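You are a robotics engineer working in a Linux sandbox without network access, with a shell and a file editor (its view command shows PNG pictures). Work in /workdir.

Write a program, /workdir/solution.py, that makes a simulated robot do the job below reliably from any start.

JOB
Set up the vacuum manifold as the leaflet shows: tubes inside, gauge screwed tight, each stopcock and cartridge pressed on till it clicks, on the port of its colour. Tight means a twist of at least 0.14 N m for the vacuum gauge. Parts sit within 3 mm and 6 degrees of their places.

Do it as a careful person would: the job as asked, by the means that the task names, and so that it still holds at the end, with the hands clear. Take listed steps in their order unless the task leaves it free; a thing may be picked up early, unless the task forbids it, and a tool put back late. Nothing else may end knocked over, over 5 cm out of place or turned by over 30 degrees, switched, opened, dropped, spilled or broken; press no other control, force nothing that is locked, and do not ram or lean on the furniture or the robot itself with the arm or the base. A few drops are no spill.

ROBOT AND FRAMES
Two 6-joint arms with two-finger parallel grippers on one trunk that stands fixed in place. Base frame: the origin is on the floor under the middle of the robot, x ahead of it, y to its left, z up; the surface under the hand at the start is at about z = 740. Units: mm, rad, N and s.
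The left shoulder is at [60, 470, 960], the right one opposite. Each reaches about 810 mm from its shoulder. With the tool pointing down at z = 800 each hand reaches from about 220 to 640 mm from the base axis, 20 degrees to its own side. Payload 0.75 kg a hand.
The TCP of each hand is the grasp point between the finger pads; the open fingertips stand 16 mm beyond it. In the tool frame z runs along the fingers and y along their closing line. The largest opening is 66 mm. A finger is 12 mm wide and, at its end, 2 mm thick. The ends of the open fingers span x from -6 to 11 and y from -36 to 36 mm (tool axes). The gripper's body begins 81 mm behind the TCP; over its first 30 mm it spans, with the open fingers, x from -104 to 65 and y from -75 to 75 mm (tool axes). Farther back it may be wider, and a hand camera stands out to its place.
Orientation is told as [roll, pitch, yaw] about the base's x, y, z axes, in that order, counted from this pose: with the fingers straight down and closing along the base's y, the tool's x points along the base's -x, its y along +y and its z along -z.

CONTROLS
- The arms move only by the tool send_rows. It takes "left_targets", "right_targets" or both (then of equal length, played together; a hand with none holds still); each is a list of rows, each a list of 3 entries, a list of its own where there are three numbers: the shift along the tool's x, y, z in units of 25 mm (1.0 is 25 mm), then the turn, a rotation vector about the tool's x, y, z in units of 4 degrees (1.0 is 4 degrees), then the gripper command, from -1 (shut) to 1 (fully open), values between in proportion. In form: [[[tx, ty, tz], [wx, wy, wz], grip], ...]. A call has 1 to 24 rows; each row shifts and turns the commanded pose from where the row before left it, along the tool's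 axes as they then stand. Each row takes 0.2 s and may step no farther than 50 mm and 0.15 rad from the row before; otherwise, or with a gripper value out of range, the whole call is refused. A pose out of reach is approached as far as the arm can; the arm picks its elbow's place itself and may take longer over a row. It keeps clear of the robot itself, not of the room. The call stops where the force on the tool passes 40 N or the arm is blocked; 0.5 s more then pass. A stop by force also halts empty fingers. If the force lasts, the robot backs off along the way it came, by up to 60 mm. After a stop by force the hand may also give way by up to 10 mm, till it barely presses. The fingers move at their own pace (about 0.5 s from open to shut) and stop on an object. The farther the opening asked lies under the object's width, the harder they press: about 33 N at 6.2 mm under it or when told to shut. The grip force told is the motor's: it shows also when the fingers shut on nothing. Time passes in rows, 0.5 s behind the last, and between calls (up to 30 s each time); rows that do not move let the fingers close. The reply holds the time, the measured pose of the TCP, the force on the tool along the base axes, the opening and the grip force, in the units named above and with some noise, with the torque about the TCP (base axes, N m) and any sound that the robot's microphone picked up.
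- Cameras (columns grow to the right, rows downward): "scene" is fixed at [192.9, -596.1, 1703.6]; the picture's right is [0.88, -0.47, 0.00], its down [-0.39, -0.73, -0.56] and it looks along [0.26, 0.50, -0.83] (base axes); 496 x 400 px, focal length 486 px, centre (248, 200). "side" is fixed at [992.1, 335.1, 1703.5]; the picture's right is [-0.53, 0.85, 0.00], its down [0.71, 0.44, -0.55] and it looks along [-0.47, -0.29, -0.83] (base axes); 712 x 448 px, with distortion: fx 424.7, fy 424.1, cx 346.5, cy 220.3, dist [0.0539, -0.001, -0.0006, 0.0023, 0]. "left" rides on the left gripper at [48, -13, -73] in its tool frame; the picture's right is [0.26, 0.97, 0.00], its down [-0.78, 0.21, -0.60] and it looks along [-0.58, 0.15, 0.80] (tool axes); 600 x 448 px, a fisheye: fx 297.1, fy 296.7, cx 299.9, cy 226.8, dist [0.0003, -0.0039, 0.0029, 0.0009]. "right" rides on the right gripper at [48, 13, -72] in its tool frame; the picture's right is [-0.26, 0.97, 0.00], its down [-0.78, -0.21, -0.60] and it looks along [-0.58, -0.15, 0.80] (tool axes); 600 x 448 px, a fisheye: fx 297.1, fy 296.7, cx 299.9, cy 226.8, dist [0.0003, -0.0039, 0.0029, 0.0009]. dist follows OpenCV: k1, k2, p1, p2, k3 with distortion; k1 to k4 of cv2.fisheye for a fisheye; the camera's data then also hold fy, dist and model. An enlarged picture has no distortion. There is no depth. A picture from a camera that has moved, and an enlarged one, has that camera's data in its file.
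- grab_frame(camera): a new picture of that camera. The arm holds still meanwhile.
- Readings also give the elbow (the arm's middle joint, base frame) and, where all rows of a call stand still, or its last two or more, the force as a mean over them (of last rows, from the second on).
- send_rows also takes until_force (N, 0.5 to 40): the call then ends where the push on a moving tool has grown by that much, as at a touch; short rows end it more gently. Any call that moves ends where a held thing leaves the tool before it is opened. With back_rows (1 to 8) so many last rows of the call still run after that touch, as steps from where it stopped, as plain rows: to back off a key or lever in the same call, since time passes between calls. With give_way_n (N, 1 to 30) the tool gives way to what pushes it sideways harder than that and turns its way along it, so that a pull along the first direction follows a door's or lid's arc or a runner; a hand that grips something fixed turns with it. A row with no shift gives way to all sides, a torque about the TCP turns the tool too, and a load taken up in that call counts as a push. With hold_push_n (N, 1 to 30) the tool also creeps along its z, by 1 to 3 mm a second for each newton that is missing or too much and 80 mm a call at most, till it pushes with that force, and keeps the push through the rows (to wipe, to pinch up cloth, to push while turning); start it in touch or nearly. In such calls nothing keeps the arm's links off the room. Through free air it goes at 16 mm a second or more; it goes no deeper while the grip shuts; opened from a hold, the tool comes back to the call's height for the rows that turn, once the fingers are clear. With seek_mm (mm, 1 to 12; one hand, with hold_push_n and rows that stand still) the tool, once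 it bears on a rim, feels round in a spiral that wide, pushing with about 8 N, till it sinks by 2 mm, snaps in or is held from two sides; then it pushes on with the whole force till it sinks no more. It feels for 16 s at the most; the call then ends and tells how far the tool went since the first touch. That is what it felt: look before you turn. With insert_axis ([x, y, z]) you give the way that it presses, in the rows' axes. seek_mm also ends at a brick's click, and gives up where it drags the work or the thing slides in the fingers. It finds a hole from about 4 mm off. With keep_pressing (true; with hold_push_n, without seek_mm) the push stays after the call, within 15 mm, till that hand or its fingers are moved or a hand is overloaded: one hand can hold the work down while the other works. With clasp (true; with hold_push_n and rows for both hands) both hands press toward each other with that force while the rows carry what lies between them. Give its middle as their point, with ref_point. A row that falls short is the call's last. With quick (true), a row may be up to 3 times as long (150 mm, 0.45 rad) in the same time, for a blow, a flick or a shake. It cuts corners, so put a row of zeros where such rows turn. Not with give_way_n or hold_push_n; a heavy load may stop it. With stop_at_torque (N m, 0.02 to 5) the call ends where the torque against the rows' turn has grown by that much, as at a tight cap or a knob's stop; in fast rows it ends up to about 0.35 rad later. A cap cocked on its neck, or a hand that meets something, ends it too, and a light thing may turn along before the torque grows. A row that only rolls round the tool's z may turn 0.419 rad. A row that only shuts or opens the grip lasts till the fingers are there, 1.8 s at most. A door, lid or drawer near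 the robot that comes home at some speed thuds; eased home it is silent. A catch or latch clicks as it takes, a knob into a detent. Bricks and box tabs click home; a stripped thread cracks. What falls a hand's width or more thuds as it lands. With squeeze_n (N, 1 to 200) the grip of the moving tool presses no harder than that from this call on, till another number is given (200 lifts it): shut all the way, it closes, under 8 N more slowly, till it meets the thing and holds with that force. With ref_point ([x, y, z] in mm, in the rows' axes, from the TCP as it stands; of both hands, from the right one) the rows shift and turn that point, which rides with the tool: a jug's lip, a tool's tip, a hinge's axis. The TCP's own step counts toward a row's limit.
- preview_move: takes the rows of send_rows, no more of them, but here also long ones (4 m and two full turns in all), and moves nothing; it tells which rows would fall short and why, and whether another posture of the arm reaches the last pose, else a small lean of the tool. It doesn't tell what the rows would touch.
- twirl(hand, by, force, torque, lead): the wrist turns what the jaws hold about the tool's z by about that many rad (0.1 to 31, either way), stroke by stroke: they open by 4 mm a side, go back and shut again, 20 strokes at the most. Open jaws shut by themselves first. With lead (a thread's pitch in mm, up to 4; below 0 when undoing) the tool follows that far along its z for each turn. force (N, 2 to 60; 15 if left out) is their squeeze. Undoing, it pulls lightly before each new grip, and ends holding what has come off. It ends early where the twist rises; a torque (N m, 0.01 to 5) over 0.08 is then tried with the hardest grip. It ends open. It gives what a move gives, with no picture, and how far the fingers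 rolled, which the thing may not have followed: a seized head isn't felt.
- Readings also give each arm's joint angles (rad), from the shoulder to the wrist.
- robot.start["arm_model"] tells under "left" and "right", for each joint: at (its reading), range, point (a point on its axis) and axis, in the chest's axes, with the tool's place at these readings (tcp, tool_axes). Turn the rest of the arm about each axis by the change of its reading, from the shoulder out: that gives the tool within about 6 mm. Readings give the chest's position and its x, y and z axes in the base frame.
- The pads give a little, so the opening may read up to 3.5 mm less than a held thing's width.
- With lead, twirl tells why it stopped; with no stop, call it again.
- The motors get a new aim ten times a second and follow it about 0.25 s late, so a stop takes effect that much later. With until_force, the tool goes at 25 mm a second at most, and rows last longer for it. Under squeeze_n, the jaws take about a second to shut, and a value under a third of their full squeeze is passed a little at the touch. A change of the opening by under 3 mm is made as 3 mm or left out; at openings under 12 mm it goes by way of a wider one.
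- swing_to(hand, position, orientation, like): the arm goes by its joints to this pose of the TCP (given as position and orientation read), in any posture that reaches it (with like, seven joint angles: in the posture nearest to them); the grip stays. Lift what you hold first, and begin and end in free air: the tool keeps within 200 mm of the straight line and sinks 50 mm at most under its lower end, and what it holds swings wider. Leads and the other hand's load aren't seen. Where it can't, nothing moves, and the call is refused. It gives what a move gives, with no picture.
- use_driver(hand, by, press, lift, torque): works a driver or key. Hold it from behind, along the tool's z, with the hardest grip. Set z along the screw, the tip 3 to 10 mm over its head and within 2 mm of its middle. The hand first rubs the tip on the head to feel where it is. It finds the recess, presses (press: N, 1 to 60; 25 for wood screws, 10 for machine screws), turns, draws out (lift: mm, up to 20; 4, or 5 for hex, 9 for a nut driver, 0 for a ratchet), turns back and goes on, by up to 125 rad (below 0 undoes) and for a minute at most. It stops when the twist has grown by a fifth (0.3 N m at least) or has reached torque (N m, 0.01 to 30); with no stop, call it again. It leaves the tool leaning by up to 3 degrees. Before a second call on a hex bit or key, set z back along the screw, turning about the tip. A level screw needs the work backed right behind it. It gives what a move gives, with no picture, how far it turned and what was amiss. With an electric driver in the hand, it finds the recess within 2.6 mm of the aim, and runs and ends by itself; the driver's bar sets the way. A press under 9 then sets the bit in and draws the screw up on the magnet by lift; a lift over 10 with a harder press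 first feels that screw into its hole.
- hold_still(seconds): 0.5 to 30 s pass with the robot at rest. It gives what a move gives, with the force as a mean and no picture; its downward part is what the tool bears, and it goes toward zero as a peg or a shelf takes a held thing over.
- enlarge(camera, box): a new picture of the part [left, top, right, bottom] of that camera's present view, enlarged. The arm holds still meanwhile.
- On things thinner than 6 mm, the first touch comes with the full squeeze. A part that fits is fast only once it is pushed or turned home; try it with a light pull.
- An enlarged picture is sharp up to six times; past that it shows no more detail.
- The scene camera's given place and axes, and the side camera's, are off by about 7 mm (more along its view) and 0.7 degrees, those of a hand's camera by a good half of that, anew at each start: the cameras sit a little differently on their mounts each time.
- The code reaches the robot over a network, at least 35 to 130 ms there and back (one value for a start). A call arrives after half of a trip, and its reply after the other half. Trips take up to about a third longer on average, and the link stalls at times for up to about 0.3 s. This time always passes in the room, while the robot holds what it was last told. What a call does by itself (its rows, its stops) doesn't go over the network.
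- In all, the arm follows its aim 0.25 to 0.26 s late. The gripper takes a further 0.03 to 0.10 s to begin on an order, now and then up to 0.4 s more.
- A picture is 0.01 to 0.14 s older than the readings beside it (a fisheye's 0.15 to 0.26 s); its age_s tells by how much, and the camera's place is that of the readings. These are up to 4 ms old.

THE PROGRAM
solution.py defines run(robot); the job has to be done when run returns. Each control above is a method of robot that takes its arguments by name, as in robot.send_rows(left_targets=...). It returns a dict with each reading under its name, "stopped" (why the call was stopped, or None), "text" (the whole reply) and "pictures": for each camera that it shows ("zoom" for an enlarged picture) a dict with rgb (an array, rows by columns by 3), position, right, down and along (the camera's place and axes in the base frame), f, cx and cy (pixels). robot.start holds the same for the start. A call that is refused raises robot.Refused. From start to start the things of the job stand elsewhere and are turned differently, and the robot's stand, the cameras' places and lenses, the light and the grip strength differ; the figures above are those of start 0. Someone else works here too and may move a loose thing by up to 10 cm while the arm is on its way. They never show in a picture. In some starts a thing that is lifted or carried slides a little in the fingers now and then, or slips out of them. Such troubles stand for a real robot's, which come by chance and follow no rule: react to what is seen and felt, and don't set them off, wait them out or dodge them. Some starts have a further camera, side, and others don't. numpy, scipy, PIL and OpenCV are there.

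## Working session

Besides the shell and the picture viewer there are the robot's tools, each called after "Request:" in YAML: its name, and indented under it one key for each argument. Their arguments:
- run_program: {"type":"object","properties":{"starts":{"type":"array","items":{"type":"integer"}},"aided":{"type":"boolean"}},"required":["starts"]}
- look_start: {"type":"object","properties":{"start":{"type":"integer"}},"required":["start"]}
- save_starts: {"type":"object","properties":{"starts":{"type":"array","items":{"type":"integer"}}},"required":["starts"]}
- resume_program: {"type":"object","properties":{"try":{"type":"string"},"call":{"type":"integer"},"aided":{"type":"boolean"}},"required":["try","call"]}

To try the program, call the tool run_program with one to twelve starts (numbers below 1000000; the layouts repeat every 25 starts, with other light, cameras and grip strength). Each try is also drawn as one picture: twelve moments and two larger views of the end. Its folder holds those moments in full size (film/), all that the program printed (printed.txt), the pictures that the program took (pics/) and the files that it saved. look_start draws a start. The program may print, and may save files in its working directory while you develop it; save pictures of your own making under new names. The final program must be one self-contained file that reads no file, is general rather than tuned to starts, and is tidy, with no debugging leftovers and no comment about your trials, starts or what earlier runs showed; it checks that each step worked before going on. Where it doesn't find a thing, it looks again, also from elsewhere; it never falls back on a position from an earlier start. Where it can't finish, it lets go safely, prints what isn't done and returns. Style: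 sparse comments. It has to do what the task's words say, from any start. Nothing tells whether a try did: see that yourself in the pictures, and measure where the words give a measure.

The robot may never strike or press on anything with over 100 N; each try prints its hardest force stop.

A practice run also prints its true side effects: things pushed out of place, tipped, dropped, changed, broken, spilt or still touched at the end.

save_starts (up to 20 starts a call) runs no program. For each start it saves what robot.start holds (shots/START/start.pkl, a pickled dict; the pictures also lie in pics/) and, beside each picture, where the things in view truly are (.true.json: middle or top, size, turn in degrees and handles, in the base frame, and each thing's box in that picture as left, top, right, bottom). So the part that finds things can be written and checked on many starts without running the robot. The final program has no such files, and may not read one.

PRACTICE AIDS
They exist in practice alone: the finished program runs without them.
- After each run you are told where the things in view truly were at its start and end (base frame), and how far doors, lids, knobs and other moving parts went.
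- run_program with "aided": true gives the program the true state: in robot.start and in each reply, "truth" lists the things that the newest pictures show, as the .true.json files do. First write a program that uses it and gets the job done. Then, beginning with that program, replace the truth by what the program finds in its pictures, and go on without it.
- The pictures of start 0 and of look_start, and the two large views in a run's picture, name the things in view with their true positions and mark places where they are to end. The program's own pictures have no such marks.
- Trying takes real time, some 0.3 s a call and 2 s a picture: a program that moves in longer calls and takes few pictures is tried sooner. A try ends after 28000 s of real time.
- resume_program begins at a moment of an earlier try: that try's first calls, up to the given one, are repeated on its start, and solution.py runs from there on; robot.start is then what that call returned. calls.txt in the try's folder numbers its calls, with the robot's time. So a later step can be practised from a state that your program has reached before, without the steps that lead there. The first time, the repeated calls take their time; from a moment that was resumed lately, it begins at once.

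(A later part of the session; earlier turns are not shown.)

```bash
cd /workdir && cat src/f_skills.py src/g_handling.py
```

```text
# ---------------------------------------------------------------- moving and looking

LOOKS = [(0, 0, 260), (-40, 0, 340), (60, 0, 340), (0, 90, 320), (0, -90, 320), (-40, 50, 240), (-40, -50, 240)]


class Skills:
    """Moves and looks of both hands."""

    def __init__(self, robot):
        self.robot = robot
        self.left, self.right = self.arms = [Arm(robot, 'left'), Arm(robot, 'right')]
        self.room = Room(self.arms)
        self.heard = ''

    def call(self, control, **arguments):
        try:
            reply = getattr(self.robot, control)(**arguments)
        except self.robot.Refused as refusal:
            raise Failed(f'{control} was refused: {refusal}') from None
        for arm in self.arms:
            arm.take(reply)
        self.heard += reply['text']
        return reply

    def send(self, rows, **options):
        """Plays the rows of one hand or of both together."""
        count = max(map(len, rows.values()))
        rows = {arm: mine + arm.still(count - len(mine)) for arm, mine in rows.items()}
        for first in range(0, count, 24):
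            try:
                reply = self.call('send_rows', **{arm.side + '_targets': mine[first:first + 24]
                                                  for arm, mine in rows.items()}, **options)
                for arm in self.arms:
                    if arm.held and arm.grip == 0 and arm.gap < 4:
                        raise Lost(f'the {arm.held.name} has slipped out of the fingers')
                if reply['stopped']:
                    raise Stopped(reply['stopped'])
            except Failed:
                for arm in rows:
                    arm.aim = arm.felt_aim()
                raise

    def follow(self, arm, path, push=0.0, free=True):
        self.send({arm: arm.rows_along(path, push) + arm.still(1)})
        if free:
            arm.learn()

    def slide(self, arm, goal, step=8.0, push=0.0, free=True):
        self.follow(arm, arm.line([arm.place(), goal], step), push, free)

    def settle(self, arm, goal, point=(0, 0, PINCH), tolerance=0.8, tries=6):
        """Corrects the pose till a point that rides with the tool is at its goal."""
        for _ in range(tries):
            here = arm.place()
            miss = apply(goal, point) - apply(here, point)
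            if np.hypot(*miss[:2]) < tolerance and abs(miss[2]) < 2.5 and apart(here, goal)[1] < 0.015:
                return
            self.slide(arm, goal)

    def jaws(self, *openings, squeeze_n=200):
        """Sets the opening of each (arm, mm) with the joints' friction unloaded."""
        rows = {}
        for arm, opening in openings:
            rows[arm] = arm.rows_to(arm.lead(arm.q, 0.0))
            arm.grip, arm.push = opening, 0.0
            rows[arm] += arm.still(5 if squeeze_n == 200 else 8)
        self.send(rows, squeeze_n=squeeze_n)

    def travel(self, arm, goal, opening=None):
        """Goes to a pose by way of a height at which the hand and its load clear everything."""
        if arm.stretch(goal) > 600:
            raise Failed(f'the {arm.side} hand cannot reach {goal[:3, 3].round()}')
        clearance, points = self.room.obstacles(), arm.outline(max(arm.gap, opening or 0))
        start = arm.place()
        enough = min(15, clearance(apply(start, points)) - 1, clearance(apply(goal, points)) - 1)
        best = -np.inf, None
        for rise in (0, 20, 45, 80, 130):
            top = max(start[2, 3], goal[2, 3]) + rise
            over, above = (self.raised(arm, T, top if rise else T[2, 3]) for T in (start, goal))
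            a, b = arm.solve(over), arm.solve(above)
            count = int(max(apart(over, above)[0] / 22, np.abs(b - a).max() / 0.08)) + 2
            shares = np.linspace(0, 1, count + 1)[1:]
            path = [a + (b - a) * s for s in (shares + (1 - np.cos(np.pi * shares)) / 2) / 2]
            if rise:
                path = arm.line([start, over], 15) + path + arm.line([above, goal], 12)
            least = clearance(np.vstack([apply(arm.place(q), points) for q in path]))
            best = max(best, (least, path), key=lambda option: option[0])
            if least >= enough:
                break
        if best[0] < min(enough, 3):
            raise Failed(f'the {arm.side} hand has no clear way to {goal[:3, 3].round()}')
        if opening is not None:
            arm.grip = opening
        self.follow(arm, best[1])

    @staticmethod
    def raised(arm, T, height):
        """The pose T at this height, drawn in toward the shoulder as far as needed to reach it."""
        high = shift(z=height - T[2, 3]) @ T
        inward = unit((arm.shoulder - apply(high, arm.wrist)) * [1, 1, 0])
        for _ in range(40):
            if arm.stretch(high) <= max(590, arm.stretch(T)) + 0.01:
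                break
            high = shift(*4 * inward) @ high
        return high

    @staticmethod
    def home(arm):
        return tool(0, 0, arm.shoulder * [1, 0.9, 1] + [270, 0, 30])

    def park(self, arm):
        self.travel(arm, self.home(arm))

    def picture(self, arm, points=None):
        """A view of the hand's camera, enlarged round some points (in the camera's frame) if any are given."""
        if points is None:
            picture = self.robot.grab_frame(camera=arm.side)['pictures'][arm.side]
        else:
            size = arm.fisheye.size
            pixels = arm.fisheye.project(points).clip(0, size)
            low, high = pixels.min(0), pixels.max(0)
            side = np.clip((high - low).max() + 30, 120, size[1])
            corner = np.clip((low + high - side) / 2, 0, size - side)
            box = [int(corner[0]), int(corner[1]), int(corner[0] + side), int(corner[1] + side)]
            picture = self.robot.enlarge(camera=arm.side, box=box)['pictures']['zoom']
        view = View(picture, arm.place() @ arm.lens)
        view.blockers.append((finger_solids(arm.gap), inv(arm.lens), 0.8))
        return view

    def calibrate_lens(self, arm):
        """Finds where the camera sits on the hand from the outline of the open fingers."""
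        shape, X = finger_edges(arm.gap), inv(arm.lens)
        view = self.picture(arm, apply(X, shape.points))
        view.blockers = []
        guesses = [X @ shift(*step) for step in itertools.product(np.arange(-9, 10, 2.0), repeat=3)]
        fits = [Fit(view, shape, guess, (8, 0.005), floor=8) for guess in best_guesses(view, shape, X, guesses, 4)]
        fit = max(fits, key=lambda fit: fit.score)
        if fit.score > 0.8:
            arm.flange = arm.flange @ arm.lens @ fit.X
            arm.lens = inv(fit.X)
        return fit.score > 0.8

    def look_pose(self, arm, point, distance, tilts=(0, 12, 24, 36)):
        """A pose from which the point is seen past the fingertips."""
        sight = arm.lens[:3, 3] + distance * unit(np.array([-0.33, -0.006 * arm.lens[1, 3], 0.94]))
        headings = (0, 20, -20, 45, -45, 80, -80) if tilts[0] == 0 else arm.bearing(point) + np.array([-15, 0, 15])
        poses = [tool(heading, tilt, point) @ shift(*-sight) for tilt in tilts for heading in headings]
        return next((T for T in poses if arm.ease(T) > 0.4), max(poses, key=arm.ease))

    def add_blockers(self, arm, view, target):
        blockers = [(thing.shape(), inv(view.camera) @ thing.pose, 1.0)
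                    for thing in self.room.standing() if thing is not target]
        if arm.held:
            blockers.append((arm.held.cover, inv(arm.lens) @ arm.held.pose, 1.0))
        view.blockers = view.blockers[:1] + blockers

    @staticmethod
    def paints(view, X, rack):
        """Colours of the painted parts in a rack, by their keys."""
        eye, colours = inv(X)[:3, 3], {}
        for key, (kind, position) in rack.parts.items():
            if kind.paint:
                z, radius = kind.paint
                toward = np.degrees(np.arctan2(eye[1] - position[1], eye[0] - position[0]))
                points = np.array([apply(shift(*position) @ spin(toward + a), [radius, 0, z + dz])
                                   for a in (-45, -20, 0, 20, 45) for dz in (-1.5, 0, 1.5)])
                points = points[~rack.shape(key).hides(points, eye, 0.3)]
                colours[key] = view.colour(apply(X, points)) if len(points) > 4 else None
        return colours

    def colours(self, view, thing, X):
        """The colours in sight of the lid's ports or of the parts in a rack."""
        colours = {}
        if thing is self.room.lid:
            colours = {i: view.colour(apply(X, Shape().ring(PORT_TOP, 6.5, x, y).points))
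                       for i, (x, y) in enumerate(PORTS) if not thing.parts}
        elif thing in (self.room.cocks, self.room.cartridges):
            colours = self.paints(view, X, thing)
        return {key: colour for key, colour in colours.items() if colour is not None}

    @staticmethod
    def plausible(view, thing, fit):
        T = view.camera @ fit.X
        return fit.score > 0.66 and fit.count >= 60 and lean_of(T) < 8 and abs(T[2, 3] - thing.height) < 22

    def hunt(self, arm, view, thing, centre, radius, yaws):
        """Searches a view for the thing near a point; gives the fit, or None."""
        self.add_blockers(arm, view, thing)
        shape = thing.shape()
        taken = [other.spot[:2] for other in self.room.standing() if other is not thing and other.height == thing.height]
        fits = [Fit(view, shape, inv(view.camera) @ T, (15, 0.06))
                for T in search(view, shape, thing.height, centre, radius, yaws)]
        for fit in sorted(fits, key=lambda fit: -fit.score * fit.share ** 0.5):
            if fit.share > 0.55 and fit.score > 0.68 and self.plausible(view, thing, fit):
                vivid = [saturation(colour) > 0.3 for colour in self.colours(view, thing, fit.X).values()]
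                free = all(np.linalg.norm((view.camera @ fit.X)[:2, 3] - spot) > 35 for spot in taken)
                if free and sum(vivid) >= 0.75 * len(vivid):
                    return fit
        return None

    def survey(self, arm, things, points):
        """Looks at one point after the other till all the things are found."""
        for point in points:
            missing = [thing for thing in things if thing.spot is None]
            if not missing:
                return
            self.travel(arm, self.look_pose(arm, [*point, TABLE], 340))
            view = self.picture(arm)
            for thing in missing:
                yaws = np.arange(-90 - thing.turns / 2, -90 + thing.turns / 2, 3.0)
                fit = self.hunt(arm, view, thing, point, 160, yaws)
                if fit:
                    thing.put(view.camera @ fit.X)
                    self.room.record(arm, thing, fit)
                    view.camera = arm.place() @ arm.lens

    def measure(self, arm, thing, view=None, blockers=()):
        """The thing's pose as the hand sees it from where it is, or None if it is not near its place."""
        shape = thing.shape()
        if view is None:
            view = self.picture(arm, apply(inv(arm.place() @ arm.lens) @ thing.pose, shape.points))
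        self.add_blockers(arm, view, thing)
        view.blockers += blockers
        moves = [range(-15, 16, 3), range(-15, 16, 3), [0], [0], [0], (-0.05, 0, 0.05)]
        fit = refit(view, shape, inv(view.camera) @ thing.pose, (5, 0.025), moves)
        if not self.plausible(view, thing, fit):
            return None
        self.room.record(arm, thing, fit)
        seen = arm.place() @ arm.lens @ fit.X
        far, angle = apart(seen, thing.pose)
        if far > 4 or angle > 0.03:
            self.room.sightings.pop()
            self.room.put(thing, seen)
            self.room.record(arm, thing, fit)
        for key, colour in self.colours(view, thing, fit.X).items():
            thing.hues[key] = thing.hues.get(key, 0) + saturation(colour) ** 2 * np.exp(1j * hue(colour))
        self.view, self.fit = view, fit
        return arm.place() @ arm.lens @ fit.X

    def locate(self, arm, thing, enough=lambda: True):
        """Looks at the whole thing from above, from further sides if need be, and searches if it has been moved."""
        middle = thing.height + 0.6 * thing.body.points[:, 2].max()
        for dx, dy, distance in LOOKS:
            centre = thing.spot[:2]
            self.travel(arm, self.look_pose(arm, [centre[0] + dx, centre[1] + dy, middle], distance),
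                        None if arm.held else OPEN)
            seen = self.measure(arm, thing)
            if seen is None:
                view = self.picture(arm)
                fit = self.hunt(arm, view, thing, centre, 150, thing.spot[3] + np.arange(-60, 61, 3.0))
                if fit:
                    self.room.put(thing, view.camera @ fit.X)
                    self.room.record(arm, thing, fit)
                    seen = thing.pose
            if seen is not None and enough():
                return seen
        raise Failed(f'the {thing.name} is not seen well')
# ---------------------------------------------------------------- handling

HEADINGS = np.arange(-180, 180, 10.0)
ASIDE = [(0, 0), (0, 0), (0, 1), (0, -1), (1, 0), (-1, 0)]  # offsets of the aim from try to try


def pinch(heading, tilt, point):
    """The tool's pose that pinches this point."""
    return tool(heading, tilt, point) @ shift(z=-PINCH)


class Handling(Skills):
    """Taking things, checking how they sit in the fingers, and setting them into others."""

    @staticmethod
    def merits(arm, poses, opening, rise, clearance):
        """How well the hand gets to each pose of the tool and up from it."""
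        points, merits = hand_points(opening, arm.lens[:3, 3]), []
        for T in poses:
            merit = min(arm.ease(T), arm.ease(shift(z=rise) @ T), 1.0)
            if merit > -0.3:
                merit = min(merit, (clearance(apply(T, points)) - 2) / 6)
            merits.append(merit - abs(wrap(yaw_of(T) + 180 - arm.bearing(T[:3, 3]))) / 600)
        return np.array(merits)

    def reach_for(self, arm, thing, local, opening, rise):
        """Brings the open fingers round a point of the thing; gives the thing's pose, or None if it has been moved."""
        before = thing.pose
        self.travel(arm, shift(z=rise) @ before @ local, OPEN)
        seen = self.measure(arm, thing)
        if seen is None:
            self.locate(arm, thing)
        if apart(before, thing.pose)[0] > 10 or apart(before, thing.pose)[1] > 0.08:
            return None
        if seen is None:
            seen = thing.pose
            self.travel(arm, shift(z=rise) @ seen @ local, OPEN)
        arm.grip = opening
        self.slide(arm, shift(z=rise - 4) @ seen @ local, step=3)
        self.slide(arm, seen @ local, step=6)
        closer = self.measure(arm, thing)
        seen = seen if closer is None or apart(closer @ local, seen @ local)[0] > 5 else closer
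        self.settle(arm, seen @ local, tolerance=1.0, tries=4)
        return seen

    def close_on(self, arm, name, shape, stand, point, width, corners):
        """Shuts the fingers on a thing at the pose stand, and tells whether they hold it."""
        self.jaws((arm, 0.0))
        if not width - 5 < arm.gap < width + 4:
            self.jaws((arm, width + 12))
            return False
        held = inv(arm.place()) @ stand
        arm.held = Held(name, shape, shift(y=-apply(held, point)[1]) @ held, point, corners)
        return True

    def rise(self, arm, height, step=8.0):
        here = arm.place()
        self.slide(arm, self.raised(arm, here, here[2, 3] + height), step, free=False)

    def inspect(self, arm, view=None):
        """Measures how the held thing sits in the fingers; tells whether it was seen there."""
        held = arm.held
        if view is None:
            view = self.picture(arm, apply(inv(arm.lens) @ held.pose, held.corners))
        view.blockers = view.blockers[:1]
        across = unit(held.pose[1, :3] * [1, 1, 0])
        frame = pose(np.c_[np.cross(across, UP), across, UP], held.point)
        moves = [range(-8, 9, 2), [0], range(-16, 11, 2), [0], np.arange(-0.3, 0.31, 0.04), [0]]
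        fit = refit(view, held.shape, inv(arm.lens) @ held.pose, (3, 0.6, 3, 0.015, 0.06, 0.06), moves, frame)
        if fit.score < 0.55 or fit.count < 20:
            return False
        held.pose = arm.lens @ fit.X
        return True

    def present(self, arm, thing, seat, heights):
        """Brings the held thing over its seat in the other, lower after each look; gives the seat's pose."""
        for _ in range(3):
            goal = thing.pose @ seat
            for i, height in enumerate(heights):
                over = shift(z=height) @ goal @ inv(arm.held.pose)
                if i:
                    self.slide(arm, over, step=5)
                else:
                    self.travel(arm, over)
                self.inspect(arm)
                seen = self.measure(arm, thing)
                if seen is None and not i:
                    break
                goal = goal if seen is None else seen @ seat
            else:
                return goal
            self.locate(arm, thing)
        raise Failed(f'the {thing.name} is not seen past the {arm.held.name}')

    def align(self, arm, goal, height, tolerance=1.0):
        self.settle(arm, shift(z=height) @ goal @ inv(arm.held.pose), arm.held.pose[:3, 3], tolerance)

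    def height_over(self, arm, goal):
        return (inv(goal) @ arm.place() @ arm.held.pose)[2, 3]

    def lower(self, arm, goal, height, push=0.0, step=4.0):
        """Moves the held thing straight to a height over the goal; gives the height that it got to."""
        path = arm.line([arm.place(), shift(z=height) @ goal @ inv(arm.held.pose)], step)
        self.follow(arm, path + path[-1:], np.r_[np.linspace(arm.push, push, len(path)), push], free=False)
        return self.height_over(arm, goal)

    def let_go(self, arm, opening, rise):
        """Opens the fingers and draws them up and back from what they held."""
        arm.load = 0.0
        self.jaws((arm, arm.grip))
        here, arm.held = arm.place(), None
        self.jaws((arm, opening))
        back = here @ shift(z=-rise / 2)
        self.follow(arm, arm.line([here, back, self.raised(arm, back, here[2, 3] + rise)], 6), free=False)
```

```bash
cd /workdir && cat src/h_job.py
```

```text
# ---------------------------------------------------------------- the job

THREAD_TOP = -4.6  # the gauge's foot under the port's top as the thread begins
GAUGE_SEAT = -9.7
SOCKET = 9.0  # how deep a stopcock or a cartridge sits
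STROKE = 2.6
TIGHT = 0.27  # N m as read, of which up to 0.1 is the wrist's friction


class Job(Handling):

    def prepare(self):
        for arm in self.arms:
            home = self.home(arm)
            angles = Rotation.from_matrix(home[:3, :3] @ DOWN).as_euler('xyz')
            self.call('swing_to', hand=arm.side, position=list(home[:3, 3]), orientation=list(angles),
                      like=[0, 0, 0, 1.7, 0, 1.4, 0])
            arm.aim = home
        self.jaws((self.left, OPEN), (self.right, OPEN))
        room = self.room
        for arm, things in ((self.left, [room.carrier, room.lid, room.tank]),
                            (self.right, [room.cocks, room.cartridges, room.tubes, room.tank])):
            side = np.sign(arm.shoulder[1])
            points = [(x, side * y) for x, y in ((420, 300), (600, 320), (480, 80), (330, 200), (600, 200), (480, 450),
                                                 (660, 420), (330, 400), (400, 0))]
            for point in points:
                self.travel(arm, self.look_pose(arm, [*point, TABLE], 340))
                if self.calibrate_lens(arm):
                    break
            self.survey(arm, things, points)
            for thing in things:
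                if thing.spot is not None:
                    self.locate(arm, thing)
            self.park(arm)

    def tank_place(self):
        """A free place for the tank at which the right hand reaches all the ports and the left hand its middle."""
        tank, left, right = self.room.tank, self.left, self.right
        lid = RIM - LID_PLUG + PORT_TOP
        options = []
        for x, y, yaw in itertools.product(range(300, 500, 10), range(-60, 121, 10), range(-125, -50, 5)):
            T = shift(x, y, TABLE) @ spin(yaw)
            gauge, port, knob = apply(T, [(*GAUGE_PORT, lid + 45), (*PORTS[0], lid + 95), np.add(KNOB, [0, 0, RIM + 15])])
            if apply(T, [(-130, -58, 0), (130, -58, 0)])[:, 0].min() > 240:
                cost = (3 * max(right.stretch(pinch(0, 0, gauge)) - 565, 0)
                        + max(right.stretch(pinch(right.bearing(port), 30, port)) - 560, 0)
                        + max(left.stretch(pinch(0, 0, knob)) - 570, 0)
                        + 0.03 * apart(T, tank.pose)[0] + 5 * apart(T, tank.pose)[1])
                options.append((cost, T))
        clearance = self.room.obstacles(skip=[tank])
        ring = Shape(8).rect(-130, 130, -58, 58, 0).points
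        walls = np.vstack([ring + [0, 0, z] for z in (3, 14, 26, 45, 80)])
        best = np.inf, tank.pose
        for cost, T in sorted(options, key=lambda option: option[0]):
            if cost > best[0]:
                break
            least = clearance(apply(T, walls), table=False)
            if least > 8 and cost + 2 * max(25 - least, 0) < best[0]:
                way = np.vstack([apply(between(tank.pose, T, share), walls) for share in (0.2, 0.4, 0.6, 0.8)])
                if clearance(way, table=False) > 8:
                    best = cost + 2 * max(25 - least, 0), T
        return best[1]

    def grip_tank(self, goal):
        """Both hands take the tank by its end walls; tells whether they hold it."""
        tank = self.room.tank
        clearance, tilts = self.room.obstacles(skip=[tank]), range(0, 50, 5)
        for arm, end in ((self.left, -125.7), (self.right, 125.7)):
            grips = [pinch(90, tilt, (end, 0, RIM - 16)) for tilt in tilts]
            # Near full stretch the joints' friction reads as a large force.
            merits = [min(0.5, *self.merits(arm, [tank.pose @ grip, goal @ grip], 34, 45, clearance))
                      - max(arm.stretch(tank.pose @ grip) - 470, 0) / 200 - lean / 400 for lean, grip in zip(tilts, grips)]
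            if self.reach_for(arm, tank, grips[np.argmax(merits)], 34, 40) is None:
                return False
        self.jaws((self.left, 0.0), (self.right, 0.0))
        return all(4 < arm.gap < 13 for arm in self.arms)

    def carry_tank(self, goal):
        tank = self.room.tank
        grips = {arm: inv(tank.pose) @ arm.place() for arm in self.arms}
        for _ in range(8):
            start = tank.pose
            count = int(max(apart(start, goal)[0], 130 * apart(start, goal)[1]) / 5) + 2
            poses = [shift(z=z) @ start for z in (2, 4, 6)]
            poses += [shift(z=6) @ between(start, goal, (i + 1) / count) for i in range(count)]
            poses += [shift(z=z) @ goal for z in (6, 4, 2, 0, 0)]
            push = [-2, -4, -5] + [-5] * count + [-5, -5, -4, -2, 0]
            try:
                self.send({arm: arm.rows_along([arm.solve(T @ grips[arm]) for T in poses], push) for arm in self.arms})
            except Stopped:
                pass
            tank.put(between(*(arm.place() @ inv(grips[arm]) for arm in self.arms), 0.5))
            if apart(tank.pose, goal)[0] < 12 or min(arm.gap for arm in self.arms) < 4:
                return

    def draw_tank(self):
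        """Moves the tank to where the right hand can work on all of it."""
        tank = self.room.tank
        for _ in range(4):
            goal = self.tank_place()
            if apart(tank.pose, goal)[0] < 20 and apart(tank.pose, goal)[1] < 0.2:
                return
            if self.grip_tank(goal):
                self.carry_tank(goal)
            self.jaws((self.left, 34), (self.right, 34))
            for arm in self.arms:
                self.rise(arm, 45)
            self.park(self.right)
            self.locate(self.left, tank)

    def grip_for(self, thing, point, opening, rise):
        """A grip of the left hand across the carrier or the lid that also suits its way into the tank."""
        arm, options = self.left, list(itertools.product((0, 180), range(0, 35, 5)))
        grips, over = [pinch(heading, tilt, point) for heading, tilt in options], shift(z=RIM) @ self.room.tank.pose
        merits = np.minimum(self.merits(arm, thing.pose @ grips, opening, rise, self.room.obstacles(skip=[thing])),
                            self.merits(arm, over @ grips, opening, 25, lambda _: 10))
        return grips[np.argmax(merits - np.array(options)[:, 1] / 150)]

    def fetch(self, thing, point, width, opening, load):
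        arm = self.left
        for _ in range(4):
            seen = self.reach_for(arm, thing, self.grip_for(thing, point, opening, 60), opening, 40)
            if seen is None:
                continue
            if self.close_on(arm, thing.name, thing.body, seen, point, width, thing.body.corners()):
                thing.carried, arm.load = True, load
                self.rise(arm, 40)
                self.inspect(arm)
                return
            self.rise(arm, 40)
        raise Failed(f'the {thing.name} could not be taken')

    def watch(self):
        """Where the tank is for the left hand, from one picture of the right camera that also shows what is held."""
        arm, tank = self.left, self.room.tank
        here = arm.place() @ arm.held.pose
        X = inv(self.right.place() @ self.right.lens)
        view = self.picture(self.right, apply(X, np.vstack([apply(here, arm.held.corners), apply(tank.pose, tank.body.corners())])))
        view.blockers.append((finger_solids(arm.gap), X @ arm.place(), 3.0))
        held = refit(view, arm.held.shape, X @ here, (4, 0.015), [range(-12, 13, 3)] * 2 + [(-4, 0, 4), [0], [0], [0]])
        if self.measure(self.right, tank, view, [(arm.held.cover, held.X, 1.0)]) is None:
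            return None
        if held.score < 0.7:
            return tank.pose
        return level(here @ inv(held.X) @ self.fit.X)

    def hover(self, thing):
        """Brings what the left hand holds just over the tank's rim; gives the tank's pose."""
        arm, tank = self.left, self.room.tank
        for _ in range(3):
            self.travel(self.right, self.look_pose(self.right, apply(tank.pose, [20, 0, RIM + 45]), 310, (35, 25)), OPEN)
            before = tank.pose
            self.travel(arm, shift(z=RIM + 18) @ before @ inv(arm.held.pose))
            self.inspect(arm)
            seen = self.watch()
            if seen is not None and apart(seen, before)[0] < 12:
                self.align(arm, seen, RIM + 12)
                closer = self.watch()
                return seen if closer is None else closer
            self.park(arm)
            self.locate(self.right, tank)
        raise Failed(f'the {thing.name} could not be brought over the tank')

    def dip_in(self, rim, dip):
        """Dips one end of the held thing into the rim, leads it up to the wall there, and levels it lower down."""
        arm = self.left
        poses = [rim @ twist([x, 0, z, 0, np.radians(dip) * share, 0]) @ inv(arm.held.pose)
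                 for x, z, share in ((-3, 5 + 2 * dip, 1), (-3, -1, 1), (1, -2, 1), (1, -9, 0.5), (0, -15, 0))]
        self.slide(arm, poses[0], step=4)
        self.settle(arm, poses[0], arm.held.pose[:3, 3], 1.0, 4)
        self.follow(arm, arm.line([arm.place()] + poses[1:], 2), free=False)
        self.inspect(arm)
        return self.height_over(arm, rim) < -9 and lean_of(inv(rim) @ arm.place() @ arm.held.pose) < 2.2

    def set_in(self, thing, seat, dip, opening, rise):
        """Lowers the carrier or the lid onto its seat in the tank and lets go."""
        arm = self.left
        for aside in ASIDE:
            goal = self.hover(thing) @ shift(z=seat)
            if self.dip_in(goal @ shift(*aside, RIM - seat), dip):
                if RIM - seat > 25:
                    self.lower(arm, goal, 10, step=6)
                if self.lower(arm, goal, -3, push=1.5, step=2.5) < 3:
                    thing.height, thing.carried = TABLE + seat, False
                    thing.put(goal)
                    self.let_go(arm, opening, rise)
                    return
            self.lower(arm, goal, RIM - seat + 20)
        raise Failed(f'the {thing.name} does not go into the tank')

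    def sits(self, arm, thing):
        """Looks whether the carrier or the lid lies level on its seat."""
        seen = self.locate(arm, thing)
        return lean_of(seen) < 1.8 and abs(seen[2, 3] - thing.height) < 4

    def put_in_tank(self, thing, seat, dip, point, width, opening, rise, load):
        for _ in range(3):
            if not self.left.held:
                self.fetch(thing, point, width, opening, load)
            self.set_in(thing, seat, dip, opening - 2, rise)
            if self.sits(self.left, thing):
                self.park(self.left)
                return
        raise Failed(f'the {thing.name} does not sit in the tank')

    def put_carrier(self):
        self.put_in_tank(self.room.carrier, TANK_FLOOR, 4.5, KNOB, 18, 32, 70, 1.5)

    def centre_carrier(self):
        """The carrier has some play, and the tubes push it aside: slides it back to the middle of the tank."""
        arm, tank, carrier = self.left, self.room.tank, self.room.carrier
        self.park(self.right)
        for _ in range(4):
            rim = apply(self.locate(arm, tank), [0, 0, RIM])
            seen = self.measure(arm, carrier)
            miss = rim - apply(self.locate(arm, carrier) if seen is None else seen, [0, 0, 30])
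            if np.hypot(*miss[:2]) < 1.4:
                return
            seen = self.reach_for(arm, carrier, self.grip_for(carrier, KNOB_TOP, 28, 40), 28, 45)
            if seen is not None and self.close_on(arm, carrier.name, carrier.body, seen, KNOB_TOP, 18, [KNOB_TOP]):
                goal = shift(*miss[:2]) @ seen @ inv(arm.held.pose)
                self.settle(arm, goal, arm.held.pose[:3, 3], 0.7)
                self.let_go(arm, 28, 50)

    def put_lid(self):
        self.put_in_tank(self.room.lid, RIM - LID_PLUG, 2.5, BAR, 29.5, 46, 50, 3.5)

    def take(self, rack, key, seat, opening, depth):
        """The right hand takes a part out of its rack, in a grip that also suits its seat."""
        arm, (kind, position) = self.right, rack.parts[key]
        point, tilts = (0, 0, kind.grip), [0] if kind is GAUGE else range(15, 50, 5)
        headings = HEADINGS[np.abs(wrap(2 * HEADINGS)) <= 50] if kind is STOPCOCK else HEADINGS
        for _ in range(4):
            clearance, options = self.room.obstacles(without=key), []
            for tilt in tilts:
                grips = [pinch(heading, tilt, point) for heading in headings]
                here = self.merits(arm, rack.pose @ shift(*position) @ grips, opening, 60, clearance)
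                there = self.merits(arm, seat @ grips, opening, depth + 20, clearance)
                merits = np.minimum(here, there if kind is STOPCOCK else there.max()) + 0.05 * here
                options.append((merits.max() - abs(tilt - 27) / 100, tilt, grips[merits.argmax()]))
            local = shift(*position) @ max(options)[2]
            seen = self.reach_for(arm, rack, local, opening, kind.length - kind.grip + 20)
            if seen is None:
                continue
            corners = np.vstack([Shape(6).ring(z, kind.radius).points for z in np.linspace(0, kind.length, 8)])
            if self.close_on(arm, kind.name, kind.shape, seen @ shift(*position), point, 2 * kind.radius, corners):
                del rack.parts[key]
                self.rise(arm, rack.body.points[:, 2].max() - kind.foot + 12, 5)
                self.inspect(arm)
                return
            self.rise(arm, 40)
        raise Failed(f'a {kind.name} could not be taken')

    def facing(self, thing, seat, opening, depth):
        """The seat of the held round part, turned to where the hand has most room."""
        seats = np.array([seat @ spin(heading) for heading in HEADINGS])
        poses = thing.pose @ seats @ inv(self.right.held.pose)
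        return seats[self.merits(self.right, poses, opening, depth + 20, self.room.obstacles()).argmax()]

    def put_tube(self, i):
        arm, carrier = self.right, self.room.carrier
        position = (*PORTS[i], 4.0)
        if not arm.held:
            self.take(self.room.tubes, ('tube', 4 - i), carrier.pose @ shift(*position) @ shift(z=12), 27, RIM - 20)
        for aside in ASIDE:
            seat = self.facing(carrier, shift(*position) @ shift(*aside, 12), 27, RIM - 20) @ shift(z=-12)
            goal = self.present(arm, carrier, seat, [RIM - TANK_FLOOR + 12, HOLE_TOP + 4])
            self.align(arm, goal, HOLE_TOP + 1, 1.4)
            if self.lower(arm, goal, HOLE_TOP - 16) < HOLE_TOP - 10:
                self.lower(arm, goal, 10)
                carrier.parts['tube', i] = TUBE, position
                self.let_go(arm, 22, 60)
                return
            self.rise(arm, 30)
        raise Failed('a tube does not go into the carrier')

    def roll(self, goal, height, angle, push=0.0, step=0.1):
        """Rolls the right wrist to this angle, with the gauge's axis kept on the port's."""
        arm = self.right
        yaw, turn = yaw_of(inv(goal) @ arm.place() @ arm.held.pose), angle - arm.q[5]
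        turns = np.linspace(0, np.degrees(turn), int(abs(turn) / step) + 2)[1:]
        path = [arm.solve(goal @ shift(z=height) @ spin(yaw - t) @ inv(arm.held.pose)) for t in turns]
        self.send({arm: arm.rows_along(path, push) + arm.still(2)})

    def twist_felt(self):
        return self.right.reply['right_wrist_torque'][2]

    def start_gauge(self):
        """Sets the held gauge into its port and turns it into the thread; gives the port's pose."""
        arm, lid = self.right, self.room.lid
        for aside in ASIDE:
            seat = shift(*np.add(GAUGE_PORT, aside), PORT_TOP)
            seat = seat @ spin(np.degrees(arm.solve(lid.pose @ seat @ inv(arm.held.pose))[5] + STROKE))
            goal = self.present(arm, lid, seat, [30, 8])
            self.align(arm, goal, 4)
            self.lower(arm, goal, THREAD_TOP - 1, push=1.5, step=2)
            if self.height_over(arm, goal) < THREAD_TOP + 2.5:
                arm.held.fast = True
                self.roll(goal, THREAD_TOP - 1.5, STROKE, push=2)
                self.inspect(arm)
                if self.height_over(arm, goal) < THREAD_TOP + 1.2:
                    return goal
                self.roll(goal, THREAD_TOP + 3, -STROKE - 0.3)
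                arm.held.fast = False
            self.rise(arm, 25)
        raise Failed('the gauge does not find its thread')

    def tighten_gauge(self, goal):
        """Screws the gauge down stroke by stroke, in a grip that slips before the thread could strip."""
        arm = self.right
        for stroke in range(1, 9):
            height = max(THREAD_TOP - 1.25 * stroke, GAUGE_SEAT)
            self.jaws((arm, 52))
            self.roll(goal, height, -STROKE, step=0.13)
            self.jaws((arm, 0.0), squeeze_n=22 if stroke < 5 else 30)
            if arm.gap < 34:
                raise Failed('the gauge has come out of its port')
            tight = 0
            while arm.q[5] < STROKE - 0.3 or tight and arm.q[5] < STROKE + 0.2:
                turn = 0.15 if tight else min(1.0 if stroke > 1 else 2.5, STROKE - arm.q[5])
                self.roll(goal, height - 1, arm.q[5] + turn, push=0.5, step=0.04 if tight else 0.08)
                tight = tight + 1 if self.twist_felt() > TIGHT else 0
                if tight > 1:
                    return
        raise Failed('the gauge does not get tight')

    def put_gauge(self):
        arm, lid = self.right, self.room.lid
        if not arm.held:
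            self.locate(arm, lid, lambda: len(lid.hues) == len(PORTS))
            self.take(self.room.cocks, ('gauge', 0), lid.pose @ shift(*GAUGE_PORT, PORT_TOP), 56, 20)
        self.tighten_gauge(self.start_gauge())
        lid.parts['gauge', 0] = GAUGE, (*GAUGE_PORT, PORT_TOP + GAUGE_SEAT)
        self.let_go(arm, 56, 45)

    def match(self, rack):
        """For each port, the key of the rack's part that has its colour."""
        lid, keys = self.room.lid, [key for key, (kind, _) in rack.parts.items() if kind.paint]
        self.locate(self.right, rack, lambda: all(key in rack.hues for key in keys))
        ports, parts = np.array([lid.hues[i] for i in range(5)]), np.array([rack.hues[key] for key in keys])
        misses = np.abs(np.angle(np.outer(ports, parts.conj())))
        return [keys[j] for j in linear_sum_assignment(misses ** 2)[1]]

    def press(self, goal):
        """Presses the held part down and eases off again, harder each time, till it clicks."""
        arm = self.right
        for push in (10, 13, 16, 19):
            seated = arm.solve(shift(z=-0.5) @ goal @ inv(arm.held.pose))
            ramp = push * np.array([0.3, 0.5, 0.7, 0.85, 1, 1, 1, 1, 0.7, 0.4, 0.15, 0.05])
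            self.heard = ''
            self.follow(arm, [seated] * len(ramp), ramp, free=False)
            if 'snap' in self.heard or 'click' in self.heard:
                return True
            if self.height_over(arm, goal) < -2.5:
                self.inspect(arm)
        return False

    def put_part(self, rack, kind, i, height):
        """Presses the part that has the colour of port i home at this height of the lid."""
        arm, lid, opening = self.right, self.room.lid, 34
        if not rack.order:
            rack.order = self.match(rack)
        if not arm.held:
            self.take(rack, rack.order[i], lid.pose @ shift(*PORTS[i], height), opening - 2, SOCKET)
        for aside in ASIDE:
            seat = shift(*np.add(PORTS[i], aside), height)
            if kind is CARTRIDGE:
                seat = self.facing(lid, seat, opening, SOCKET)
            goal = self.present(arm, lid, seat, [SOCKET + 25, SOCKET + 5])
            self.align(arm, goal, SOCKET + 2, 1.1)
            self.lower(arm, goal, SOCKET - 4, step=2)
            if self.lower(arm, goal, 0, push=2.5, step=2) < SOCKET - 2 and self.press(goal):
                lid.parts[kind.name, i] = kind, (*PORTS[i], height)
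                self.let_go(arm, opening, 50)
                return
            self.rise(arm, 25)
        raise Failed(f'a {kind.name} does not click in')

    def put_cock(self, i):
        self.put_part(self.room.cocks, STOPCOCK, i, PORT_TOP - SOCKET)

    def put_cartridge(self, i):
        self.put_part(self.room.cartridges, CARTRIDGE, i, PORT_TOP + STOPCOCK.length - 2 * SOCKET)

    def finish(self):
        seated = self.sits(self.right, self.room.lid)
        self.park(self.right)
        if not seated:
            raise Failed('the lid does not sit in the tank')

    def steps(self):
        return ([('prepare',), ('draw_tank',), ('put_carrier',)] + [('put_tube', i) for i in range(5)]
                + [('centre_carrier',), ('put_lid',), ('put_gauge',)] + [('put_cock', i) for i in range(5)]
                + [('put_cartridge', i) for i in range(5)] + [('finish',)])


def run(robot):
    job = Job(robot)
    for name, *arguments in job.steps():
        try:
            getattr(job, name)(*arguments)
        except Failed as failure:
            print('Not done:', name, failure)
            return
```

```bash
cd /workdir && cat dev.py lg.sh tmp/events.py tmp/lever2.py tmp/yaws.py tmp/ed.py
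```

```text
"""Development harness: logging, overlays and checkpoints around core.py."""
import json, sys, os, time, pickle, traceback, numpy as np, cv2
import core
from core import *
np.set_printoptions(precision=1,suppress=True,linewidth=200,legacy='1.25')
N={'call':0,'pic':0}
def overlay(view,shape,X,im=None,k=1):
    if im is None: im=cv2.resize(view.rgb[...,::-1].astype(np.uint8),None,fx=k,fy=k,interpolation=cv2.INTER_CUBIC)
    P,uv,n,w,sh=view.edges(shape,X)
    if len(P):
        off,f=view.nearest_edge(uv,n,3,2.0)
        for p,o,g in zip(uv,off,f): cv2.circle(im,tuple((((p+.5)*k-.5)*16).astype(int)),18,(0,255,0) if g and abs(o)<1.1 else (0,0,255),-1,cv2.LINE_AA,4)
    return im
def save(name,im):
    os.makedirs('ov',exist_ok=True); cv2.imwrite(f"ov/{N['call']:03d}_{name}.jpg",im,[1,90])
class Proxy:
    def __init__(s,robot): s.r=robot; s.start=robot.start; s.Refused=robot.Refused
    def __getattr__(s,k):
        f=getattr(s.r,k)
        def g(**kw):
            N['call']+=1
            r=f(**kw)
            if k in('enlarge','grab_frame') and 'truth' in r: N['truth']=r['truth']; print(json.dumps([N['call'],r['truth']]),file=open('truth.txt','a'))
            extra=[l for l in r['text'].split('\n') if l and not l.startswith(('stops so far','time_s','left_','right_','chest','left joints','right joints')) and k not in('enlarge','grab_frame')]
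            if extra or r.get('stopped'): log('  >>',k,r.get('stopped'),'|',' / '.join(extra)[:400])
            return r
        return g
def log(*a): print(f"[{N['call']}]",*a,file=open('log.txt','a'),flush=True)
def wrapm(cls,name,after):
    f=getattr(cls,name)
    def g(s,*a,**k):
        t=time.process_time(); r=f(s,*a,**k); after(s,r,time.process_time()-t,*a,**k); return r
    setattr(cls,name,g)
_init=Fit.__init__
def finit(s,view,shape,X,*a,**k):
    _init(s,view,shape,X,*a,**k); s.view,s.shape,s.X0=view,shape,X; N.setdefault('fits',[]).append(s); N['fits']=N['fits'][-30:]
Fit.__init__=finit
_refit=core.refit
def refit2(*a,**k):
    f=_refit(*a,**k); N['last']=f; N.setdefault('refits',[]).append(f); N['refits']=N['refits'][-3:]; return f
core.refit=refit2
def bestfit(view=None):
    v=view or N['fits'][-1].view; sh=N['fits'][-1].shape
    return max([f for f in N['fits'] if f.view is v and f.shape is sh],key=lambda f:f.score)
def a_lens(s,r,t,arm):
    f=bestfit(); log('lens',arm.side,r,'%.2f'%f.score,arm.lens[:3,3],np.degrees(rotvec(arm.lens[:3,:3])),'%.1fs'%t); save('lens',overlay(f.view,f.shape,f.X))
def a_hunt(s,r,t,arm,view,thing,*a):
    fs=[f for f in N['fits'] if f.view is view and f.shape is N['fits'][-1].shape]
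    log('hunt',arm.side,thing.name,None if r is None else ((view.camera@r.X)[:3,3],round(yaw_of(view.camera@r.X),1),'lean %.1f'%lean_of(view.camera@r.X),'%.2f %.2f'%(r.score,r.share)),'all',' '.join('%.2f/%.2f'%(f.score,f.share) for f in fs),'%.1fs'%t)
    f=r or bestfit(view); save('hunt_'+thing.name.replace(' ','_'),overlay(view,f.shape,f.X))
def a_measure(s,r,t,arm,thing,*a,**k):
    f=N['last']; d=untwist(inv(N['pred'])@f.X)
    log('measure',arm.side,thing.name,'FAIL' if r is None else (r[:3,3],round(yaw_of(r),1),'lean %.1f'%lean_of(r)),'sc %.2f sh %.2f n %d'%(f.score,f.share,f.count),'d',d[:3],np.degrees(d[3:]),'%.1fs'%t)
    save(thing.name.replace(' ','_'),overlay(f.view,f.shape,f.X)); dump(thing.name,f,thing.parts)
_m=Skills.measure
def m2(s,arm,thing,*a,**k):
    N['pred']=inv(arm.place()@arm.lens)@thing.pose; return _m(s,arm,thing,*a,**k)
Skills.measure=m2
wrapm(Skills,'calibrate_lens',a_lens); wrapm(Skills,'hunt',a_hunt); wrapm(Skills,'measure',a_measure)
def a_move(name):
    def f(s,r,t,arm,goal,*a,**k):
        h=arm.place(); log(name,arm.side,goal[:3,3],'miss',h[:3,3]-goal[:3,3],'%.1f deg'%np.degrees(apart(h,goal)[1]),'gap',arm.gap,'str %.0f'%arm.stretch(goal),'q5 %.2f'%arm.q[4],'bias',arm.bias*1000)
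    return f
for n in ('travel','slide'): wrapm(Skills,n,a_move(n))
def report(job):
    for arm in job.arms: log('calib',arm.side,np.degrees(arm.offsets),arm.flange[:3,3],np.degrees(rotvec(arm.flange[:3,:3])))
    for t in job.room.things: log('thing',t.name,t.spot)
def checkpoint(job,name):
    rb=job.robot; job.robot=None
    for a in job.arms: a.robot=None
    keep={k:job.__dict__.pop(k) for k in ('view','fit') if k in job.__dict__}
    pickle.dump((N['call'],job),open(f'ck_{name}.pkl','wb'))
    job.robot=rb; job.__dict__.update(keep); log('checkpoint',name)
def restore(robot,f):
    N['call'],job=pickle.load(open(f,'rb')); job.robot=Proxy(robot)
    kinds={k.name:k for k in (TUBE,STOPCOCK,CARTRIDGE,GAUGE)}
    for t,b in zip(job.room.things,Room(job.arms).things):
        t.__dict__.setdefault('hues',{}); t.body=b.body; t.parts={k:(kinds[v[0].name],v[1]) for k,v in t.parts.items()}
    return job
def a_inspect(s,r,t,arm,*a,**k):
    f=N['last']; H=arm.lens@f.X; d=untwist(inv(N['held'])@H); p=apply(H,arm.held.point)
    log('inspect',arm.held.name,r,'sc %.2f sh %.2f n %d'%(f.score,f.share,f.count),'pinch',p,'tip d',H[:3,3]-N['held'][:3,3],'rot',np.degrees(N['held'][:3,:3]@d[3:]),'lean %.1f'%lean_of(arm.place()@H),'gap',arm.gap,'%.1fs'%t)
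    save('held_'+arm.held.name.replace(' ','_'),overlay(f.view,f.shape,f.X)); dump('held_'+arm.held.name,f,{})
_i=Handling.inspect
def i2(s,arm,*a,**k):
    N['held']=arm.held.pose.copy(); return _i(s,arm,*a,**k)
Handling.inspect=i2
wrapm(Handling,'inspect',a_inspect)
def frc(arm): return np.array(arm.reply.get(arm.side+'_mean force') or arm.reply[arm.side+'_contact_force'])
def a_lower(s,r,t,arm,goal,height,push=0,**k):
    d=untwist(inv(goal)@arm.place()@arm.held.pose); log('lower to',round(height,1),'push',push,'got',d[:3],np.degrees(d[3:]),'F',frc(arm),'gap',arm.gap)
wrapm(Handling,'lower',a_lower)
wrapm(Skills,'jaws',lambda s,r,t,*a,**k:log('jaws',[(x.side,o,x.gap,x.reply[x.side+'_grasp_force'],x.place()[:3,3]) for x,o in a]))
wrapm(Job,'tank_place',lambda s,r,t:log('tank_place',r[:3,3],yaw_of(r),'%.1fs'%t))
wrapm(Job,'take',lambda s,r,t,*a:log('took',a[1],'%.1fs'%t))
def steps(job,names):
    try:
        for n in names:
            log('=====',n); p=n.split(':'); getattr(job,p[0])(*map(int,p[1:])); checkpoint(job,n.replace(':',''))
    except Exception: log(traceback.format_exc()); print('AT',n,N['call'],traceback.format_exc()[-200:])
    report(job); judge(job)

_l=Arm.learn
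def l2(s):
    print(s.side,s.load,*s.q,*s.sense,*(s.angles(s.aim)-s.lead(s.q,0*s.sense)+s.bias),file=open('learn.txt','a')); _l(s)
Arm.learn=l2
def a_watch(s,r,t):
    arm=s.left; f=N['refits'][-2]
    log('watch held sc %.2f n %d'%(f.score,f.count),'FAIL' if r is None else (untwist(inv(r)@arm.place()@arm.held.pose)*[1,1,1,57,57,57],'vs tank',untwist(inv(s.room.tank.pose)@r)*[1,1,1,57,57,57]))
    im=overlay(f.view,s.room.tank.shape(),N['last'].X); f.view.blockers=f.view.blockers[:1]; save('watch',overlay(f.view,f.shape,f.X,im))
wrapm(Job,'watch',a_watch)

_s=Skills.send
def s2(s,rows,**k):
    _s(s,rows,**k)
    for a in rows:
        aim=a.aim; g=a.felt_aim()
        print(N['call'],a.side,a.load,a.push,*a.q,*(g[:3,3]-aim[:3,3]),*rotvec(g[:3,:3]@aim[:3,:3].T),*(a.angles(g)-a.angles(aim)),*a.sense,file=open('drift.txt','a'))
Skills.send=s2

def a_roll(s,r,t,goal,*a,**k):
    arm=s.right; T=inv(goal)@arm.place()@arm.held.pose; log('roll',T[:3,3],'q6 %.2f'%arm.q[5],'F',frc(arm),'Tz',s.twist_felt(),'gap',arm.gap)
wrapm(Job,'roll',a_roll)
wrapm(Job,'match',lambda s,r,t,*a:log('match',r,np.degrees(np.angle([s.room.lid.hues[i] for i in range(5)])),np.degrees(np.angle([a[0].hues[k] for k in r]))))

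def dump(name,f,parts):
    if not N.get('dump'): return
    v=f.view; os.makedirs('pk',exist_ok=True)
    pic=dict(rgb=v.rgb.astype(np.uint8),f=v.focal[0],fy=v.focal[1],cx=v.centre[0]+.5,cy=v.centre[1]+.5,dist=v.dist,model='fisheye' if v.dist is not None else '')
    pickle.dump((pic,v.camera,v.blockers[:1],f.X,{k:p[1] for k,p in parts.items()}),open(f"pk/{N['call']:03d}_{name.replace(' ','_')}.pkl",'wb'))
wrapm(Job,'press',lambda s,r,t,goal:log('press',r,'h %.1f'%s.height_over(s.right,goal),frc(s.right)))
ALL=['prepare','draw_tank','put_carrier']+['put_tube:%d'%i for i in range(5)]+['centre_carrier','put_lid','put_gauge']+['put_cock:%d'%i for i in range(5)]+['put_cartridge:%d'%i for i in range(5)]+['finish']

wrapm(Job,'dip_in',lambda s,r,t,rim,dip:log('dip_in',r,untwist(inv(rim)@s.left.place()@s.left.held.pose)*[1,1,1,57,57,57]))
def truth(robot):
    out={}
    for c in ('scene','side','right','left'):
        try: t=robot.grab_frame(camera=c).get('truth',[])
        except Exception: continue
        for x in t: out[x['name']+(str(x['centre']) if x['name']=='collection tube' else '')]=x
    return out
def judge(job):
    t=truth(job.robot)
    if 'manifold tank' not in t: return
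    k=t['manifold tank']; yaw=k['yaw'] if abs(wrap(k['yaw']+90))<90 else k['yaw']+180
    T=inv(shift(*k['centre'][:2],740)@spin(yaw)); bad=[]; worst=[0,0]
    want={'tube carrier':(0,0,54),'manifold lid':(0,0,115.5),'vacuum gauge':(100,-15,151)}
    for c,p in zip(('red','yellow','green','blue','purple'),PORTS):
        want[c+' stopcock']=(p[0]+2,p[1],147.5); want[c+' cartridge']=(*p,193.5)
    tubes=sorted([n for n in t if n.startswith('collection')],key=lambda n:apply(T,t[n]['centre'])[0])
    for n,p in zip(tubes,PORTS): want[n]=(*p,54.5)
    if len(tubes)<5: bad.append('%d tubes seen'%len(tubes))
    yaws=[]
    for n,p in want.items():
        if n not in t: bad.append(n+' unseen'); continue
        d=apply(T,t[n]['centre'])-p; a=max(t[n]['tilt'],abs(wrap(t[n]['yaw']-yaw)) if 'stopcock' in n or n in('tube carrier','manifold lid') else 0)
        if 'stopcock' in n: yaws.append(wrap(t[n]['yaw']-yaw))
        log('judge',n,d,a)
        worst=[max(worst[0],np.linalg.norm(d)),max(worst[1],a)]
        if np.linalg.norm(d)>3.5 or a>5: bad.append(n[:18])
    print('JUDGE','OK' if not bad else ('BAD',len(bad),bad[:5]),'worst %.1f mm %d deg'%tuple(worst),'yaws',yaws,'calls',N['call'])
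#!/bin/bash
# usage: lg.sh [run prefix] [width]
d=$(ls -d /workdir/runs/${1:-}* | tail -1)
sed 's/ bias.*//; s/array//g; s/  */ /g; s/\[ /[/g; s/ \]/]/g' $d/log.txt | cut -c1-${2:-200}
import sys,glob,re,numpy as np
for d in sorted(glob.glob('/workdir/runs/'+sys.argv[1]+'*')):
    print('##',d[14:])
    for l in open(d+'/log.txt'):
        l=re.sub(' +',' ',l.replace('array','').replace('[ ','[')).rstrip(); show=False
        if ' inspect ' in l:
            v=[np.array(x.split(),float) for x in re.findall(r'\[([-0-9. ]+)\]',l)[1:]]
            show=np.linalg.norm(v[1])>2.5 or np.linalg.norm(v[2])>3.5 or 'False' in l or float(re.search(r'sc ([0-9.]+)',l)[1])<0.68
        elif ' measure ' in l:
            v=np.array(re.search(r' d \[([-0-9. ]+)\]',l)[1].split(),float); show='FAIL' in l or np.linalg.norm(v)>8 and int(l[1:l.index(']')])>40
        elif '>>' in l: show='snap' not in l and not re.search(r'None . stops so far: [^/]*$',l)
        else: show='False' in l or 'FAIL' in l or 'Error' in l or 'Failed' in l or 'RETRY' in l
        if show: print(l[:int(sys.argv[2]) if len(sys.argv)>2 else 160])
import sys; sys.path.insert(0,'/workdir')
from dev import *
import glob, json, re, itertools
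data=[]
for d in sorted(glob.glob('runs/026_*')):
    tr={n:t for n,t in map(json.loads,open(d+'/truth.txt'))}
    fs=sorted(glob.glob(d+'/pk/*held_stopcock.pkl'))
    for f in fs:
        n=int(f.split('/')[-1][:3]); pic,cam,bl,X,_=pickle.load(open(f,'rb'))
        T=cam@X; c=apply(T,[2,0,17.5])
        s=min([x for x in tr[n] if 'stopcock' in x['name']],key=lambda x:np.linalg.norm(x['centre']-c))
        v=View(pic,cam); v.blockers=bl
        data.append((f,v,X@spin(s['yaw']-yaw_of(T))))
def cock(x0=9.3,x1=12.4,w=1.55,r=0.6,z0=11,z1=29):
    s=Shape(1.2).rod(9,35,7).drum(0,9,2).box(-8.5,9.5,-3,3,16,24).box(x0,x1,-w,w,z0,z1)
    for x,y in itertools.product((x0+r,x1-r),(r-w,w-r)): s.flank(z0+1,z1-1,r,x,y)
    return s
def ev(sh,step=3):
    e=[];sc=[]
    for f,v,X in data[::step]:
        g=Fit(v,sh,X,(1,1,1,.03,.03,.06),(5,4,3,3),shift(z=25)); e.append(yaw_of(inv(X)@g.X)); sc.append(g.score)
    return np.array(e),np.array(sc)
if __name__=='__main__':
  e,s=ev(STOPCOCK.shape); print('old %.2f %.2f sc %.3f'%(e.mean(),e.std(),s.mean()))
  res=[]
  for x0,x1,w in itertools.product((8.6,9,9.5),(12,12.5,13),(1.4,1.6,1.8)):
    e,s=ev(cock(x0,x1,w)); res.append((s.mean(),x0,x1,w,e.mean(),e.std()))
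  for r in sorted(res)[::-1][:8]: print(*np.round(r,3))
import sys,json,glob,numpy as np
for d in sorted(glob.glob('/workdir/runs/'+sys.argv[1]+'*')):
    hist={}
    for n,t in map(json.loads,open(d+'/truth.txt')):
        lid=[x for x in t if x['name']=='manifold lid']
        for x in t:
            if 'stopcock' in x['name'] and lid and x['centre'][2]>880:
                h=hist.setdefault(x['name'],[]); v=(int(x['centre'][2]),int(x['yaw']-lid[0]['yaw']))
                if not h or h[-1]!=v: h.append(v)
    print(d[14:],' | '.join(' '.join('%d'%v[1] if v[0]>890 else '[%d]'%v[1] for v in h[:5]) for h in hist.values()))
class Ed:
    def __init__(s,f): s.f='/workdir/'+f; s.s=open(s.f).read()
    def sub(s,a,b):
        assert s.s.count(a)==1,(s.f,a,s.s.count(a)); s.s=s.s.replace(a,b); open(s.f,'w').write(s.s); return s
    def cut(s,a,b,new):
        i=s.s.index(a); j=s.s.index(b,i) if b else len(s.s); s.s=s.s[:i]+new+s.s[j:]; open(s.f,'w').write(s.s); return s
```

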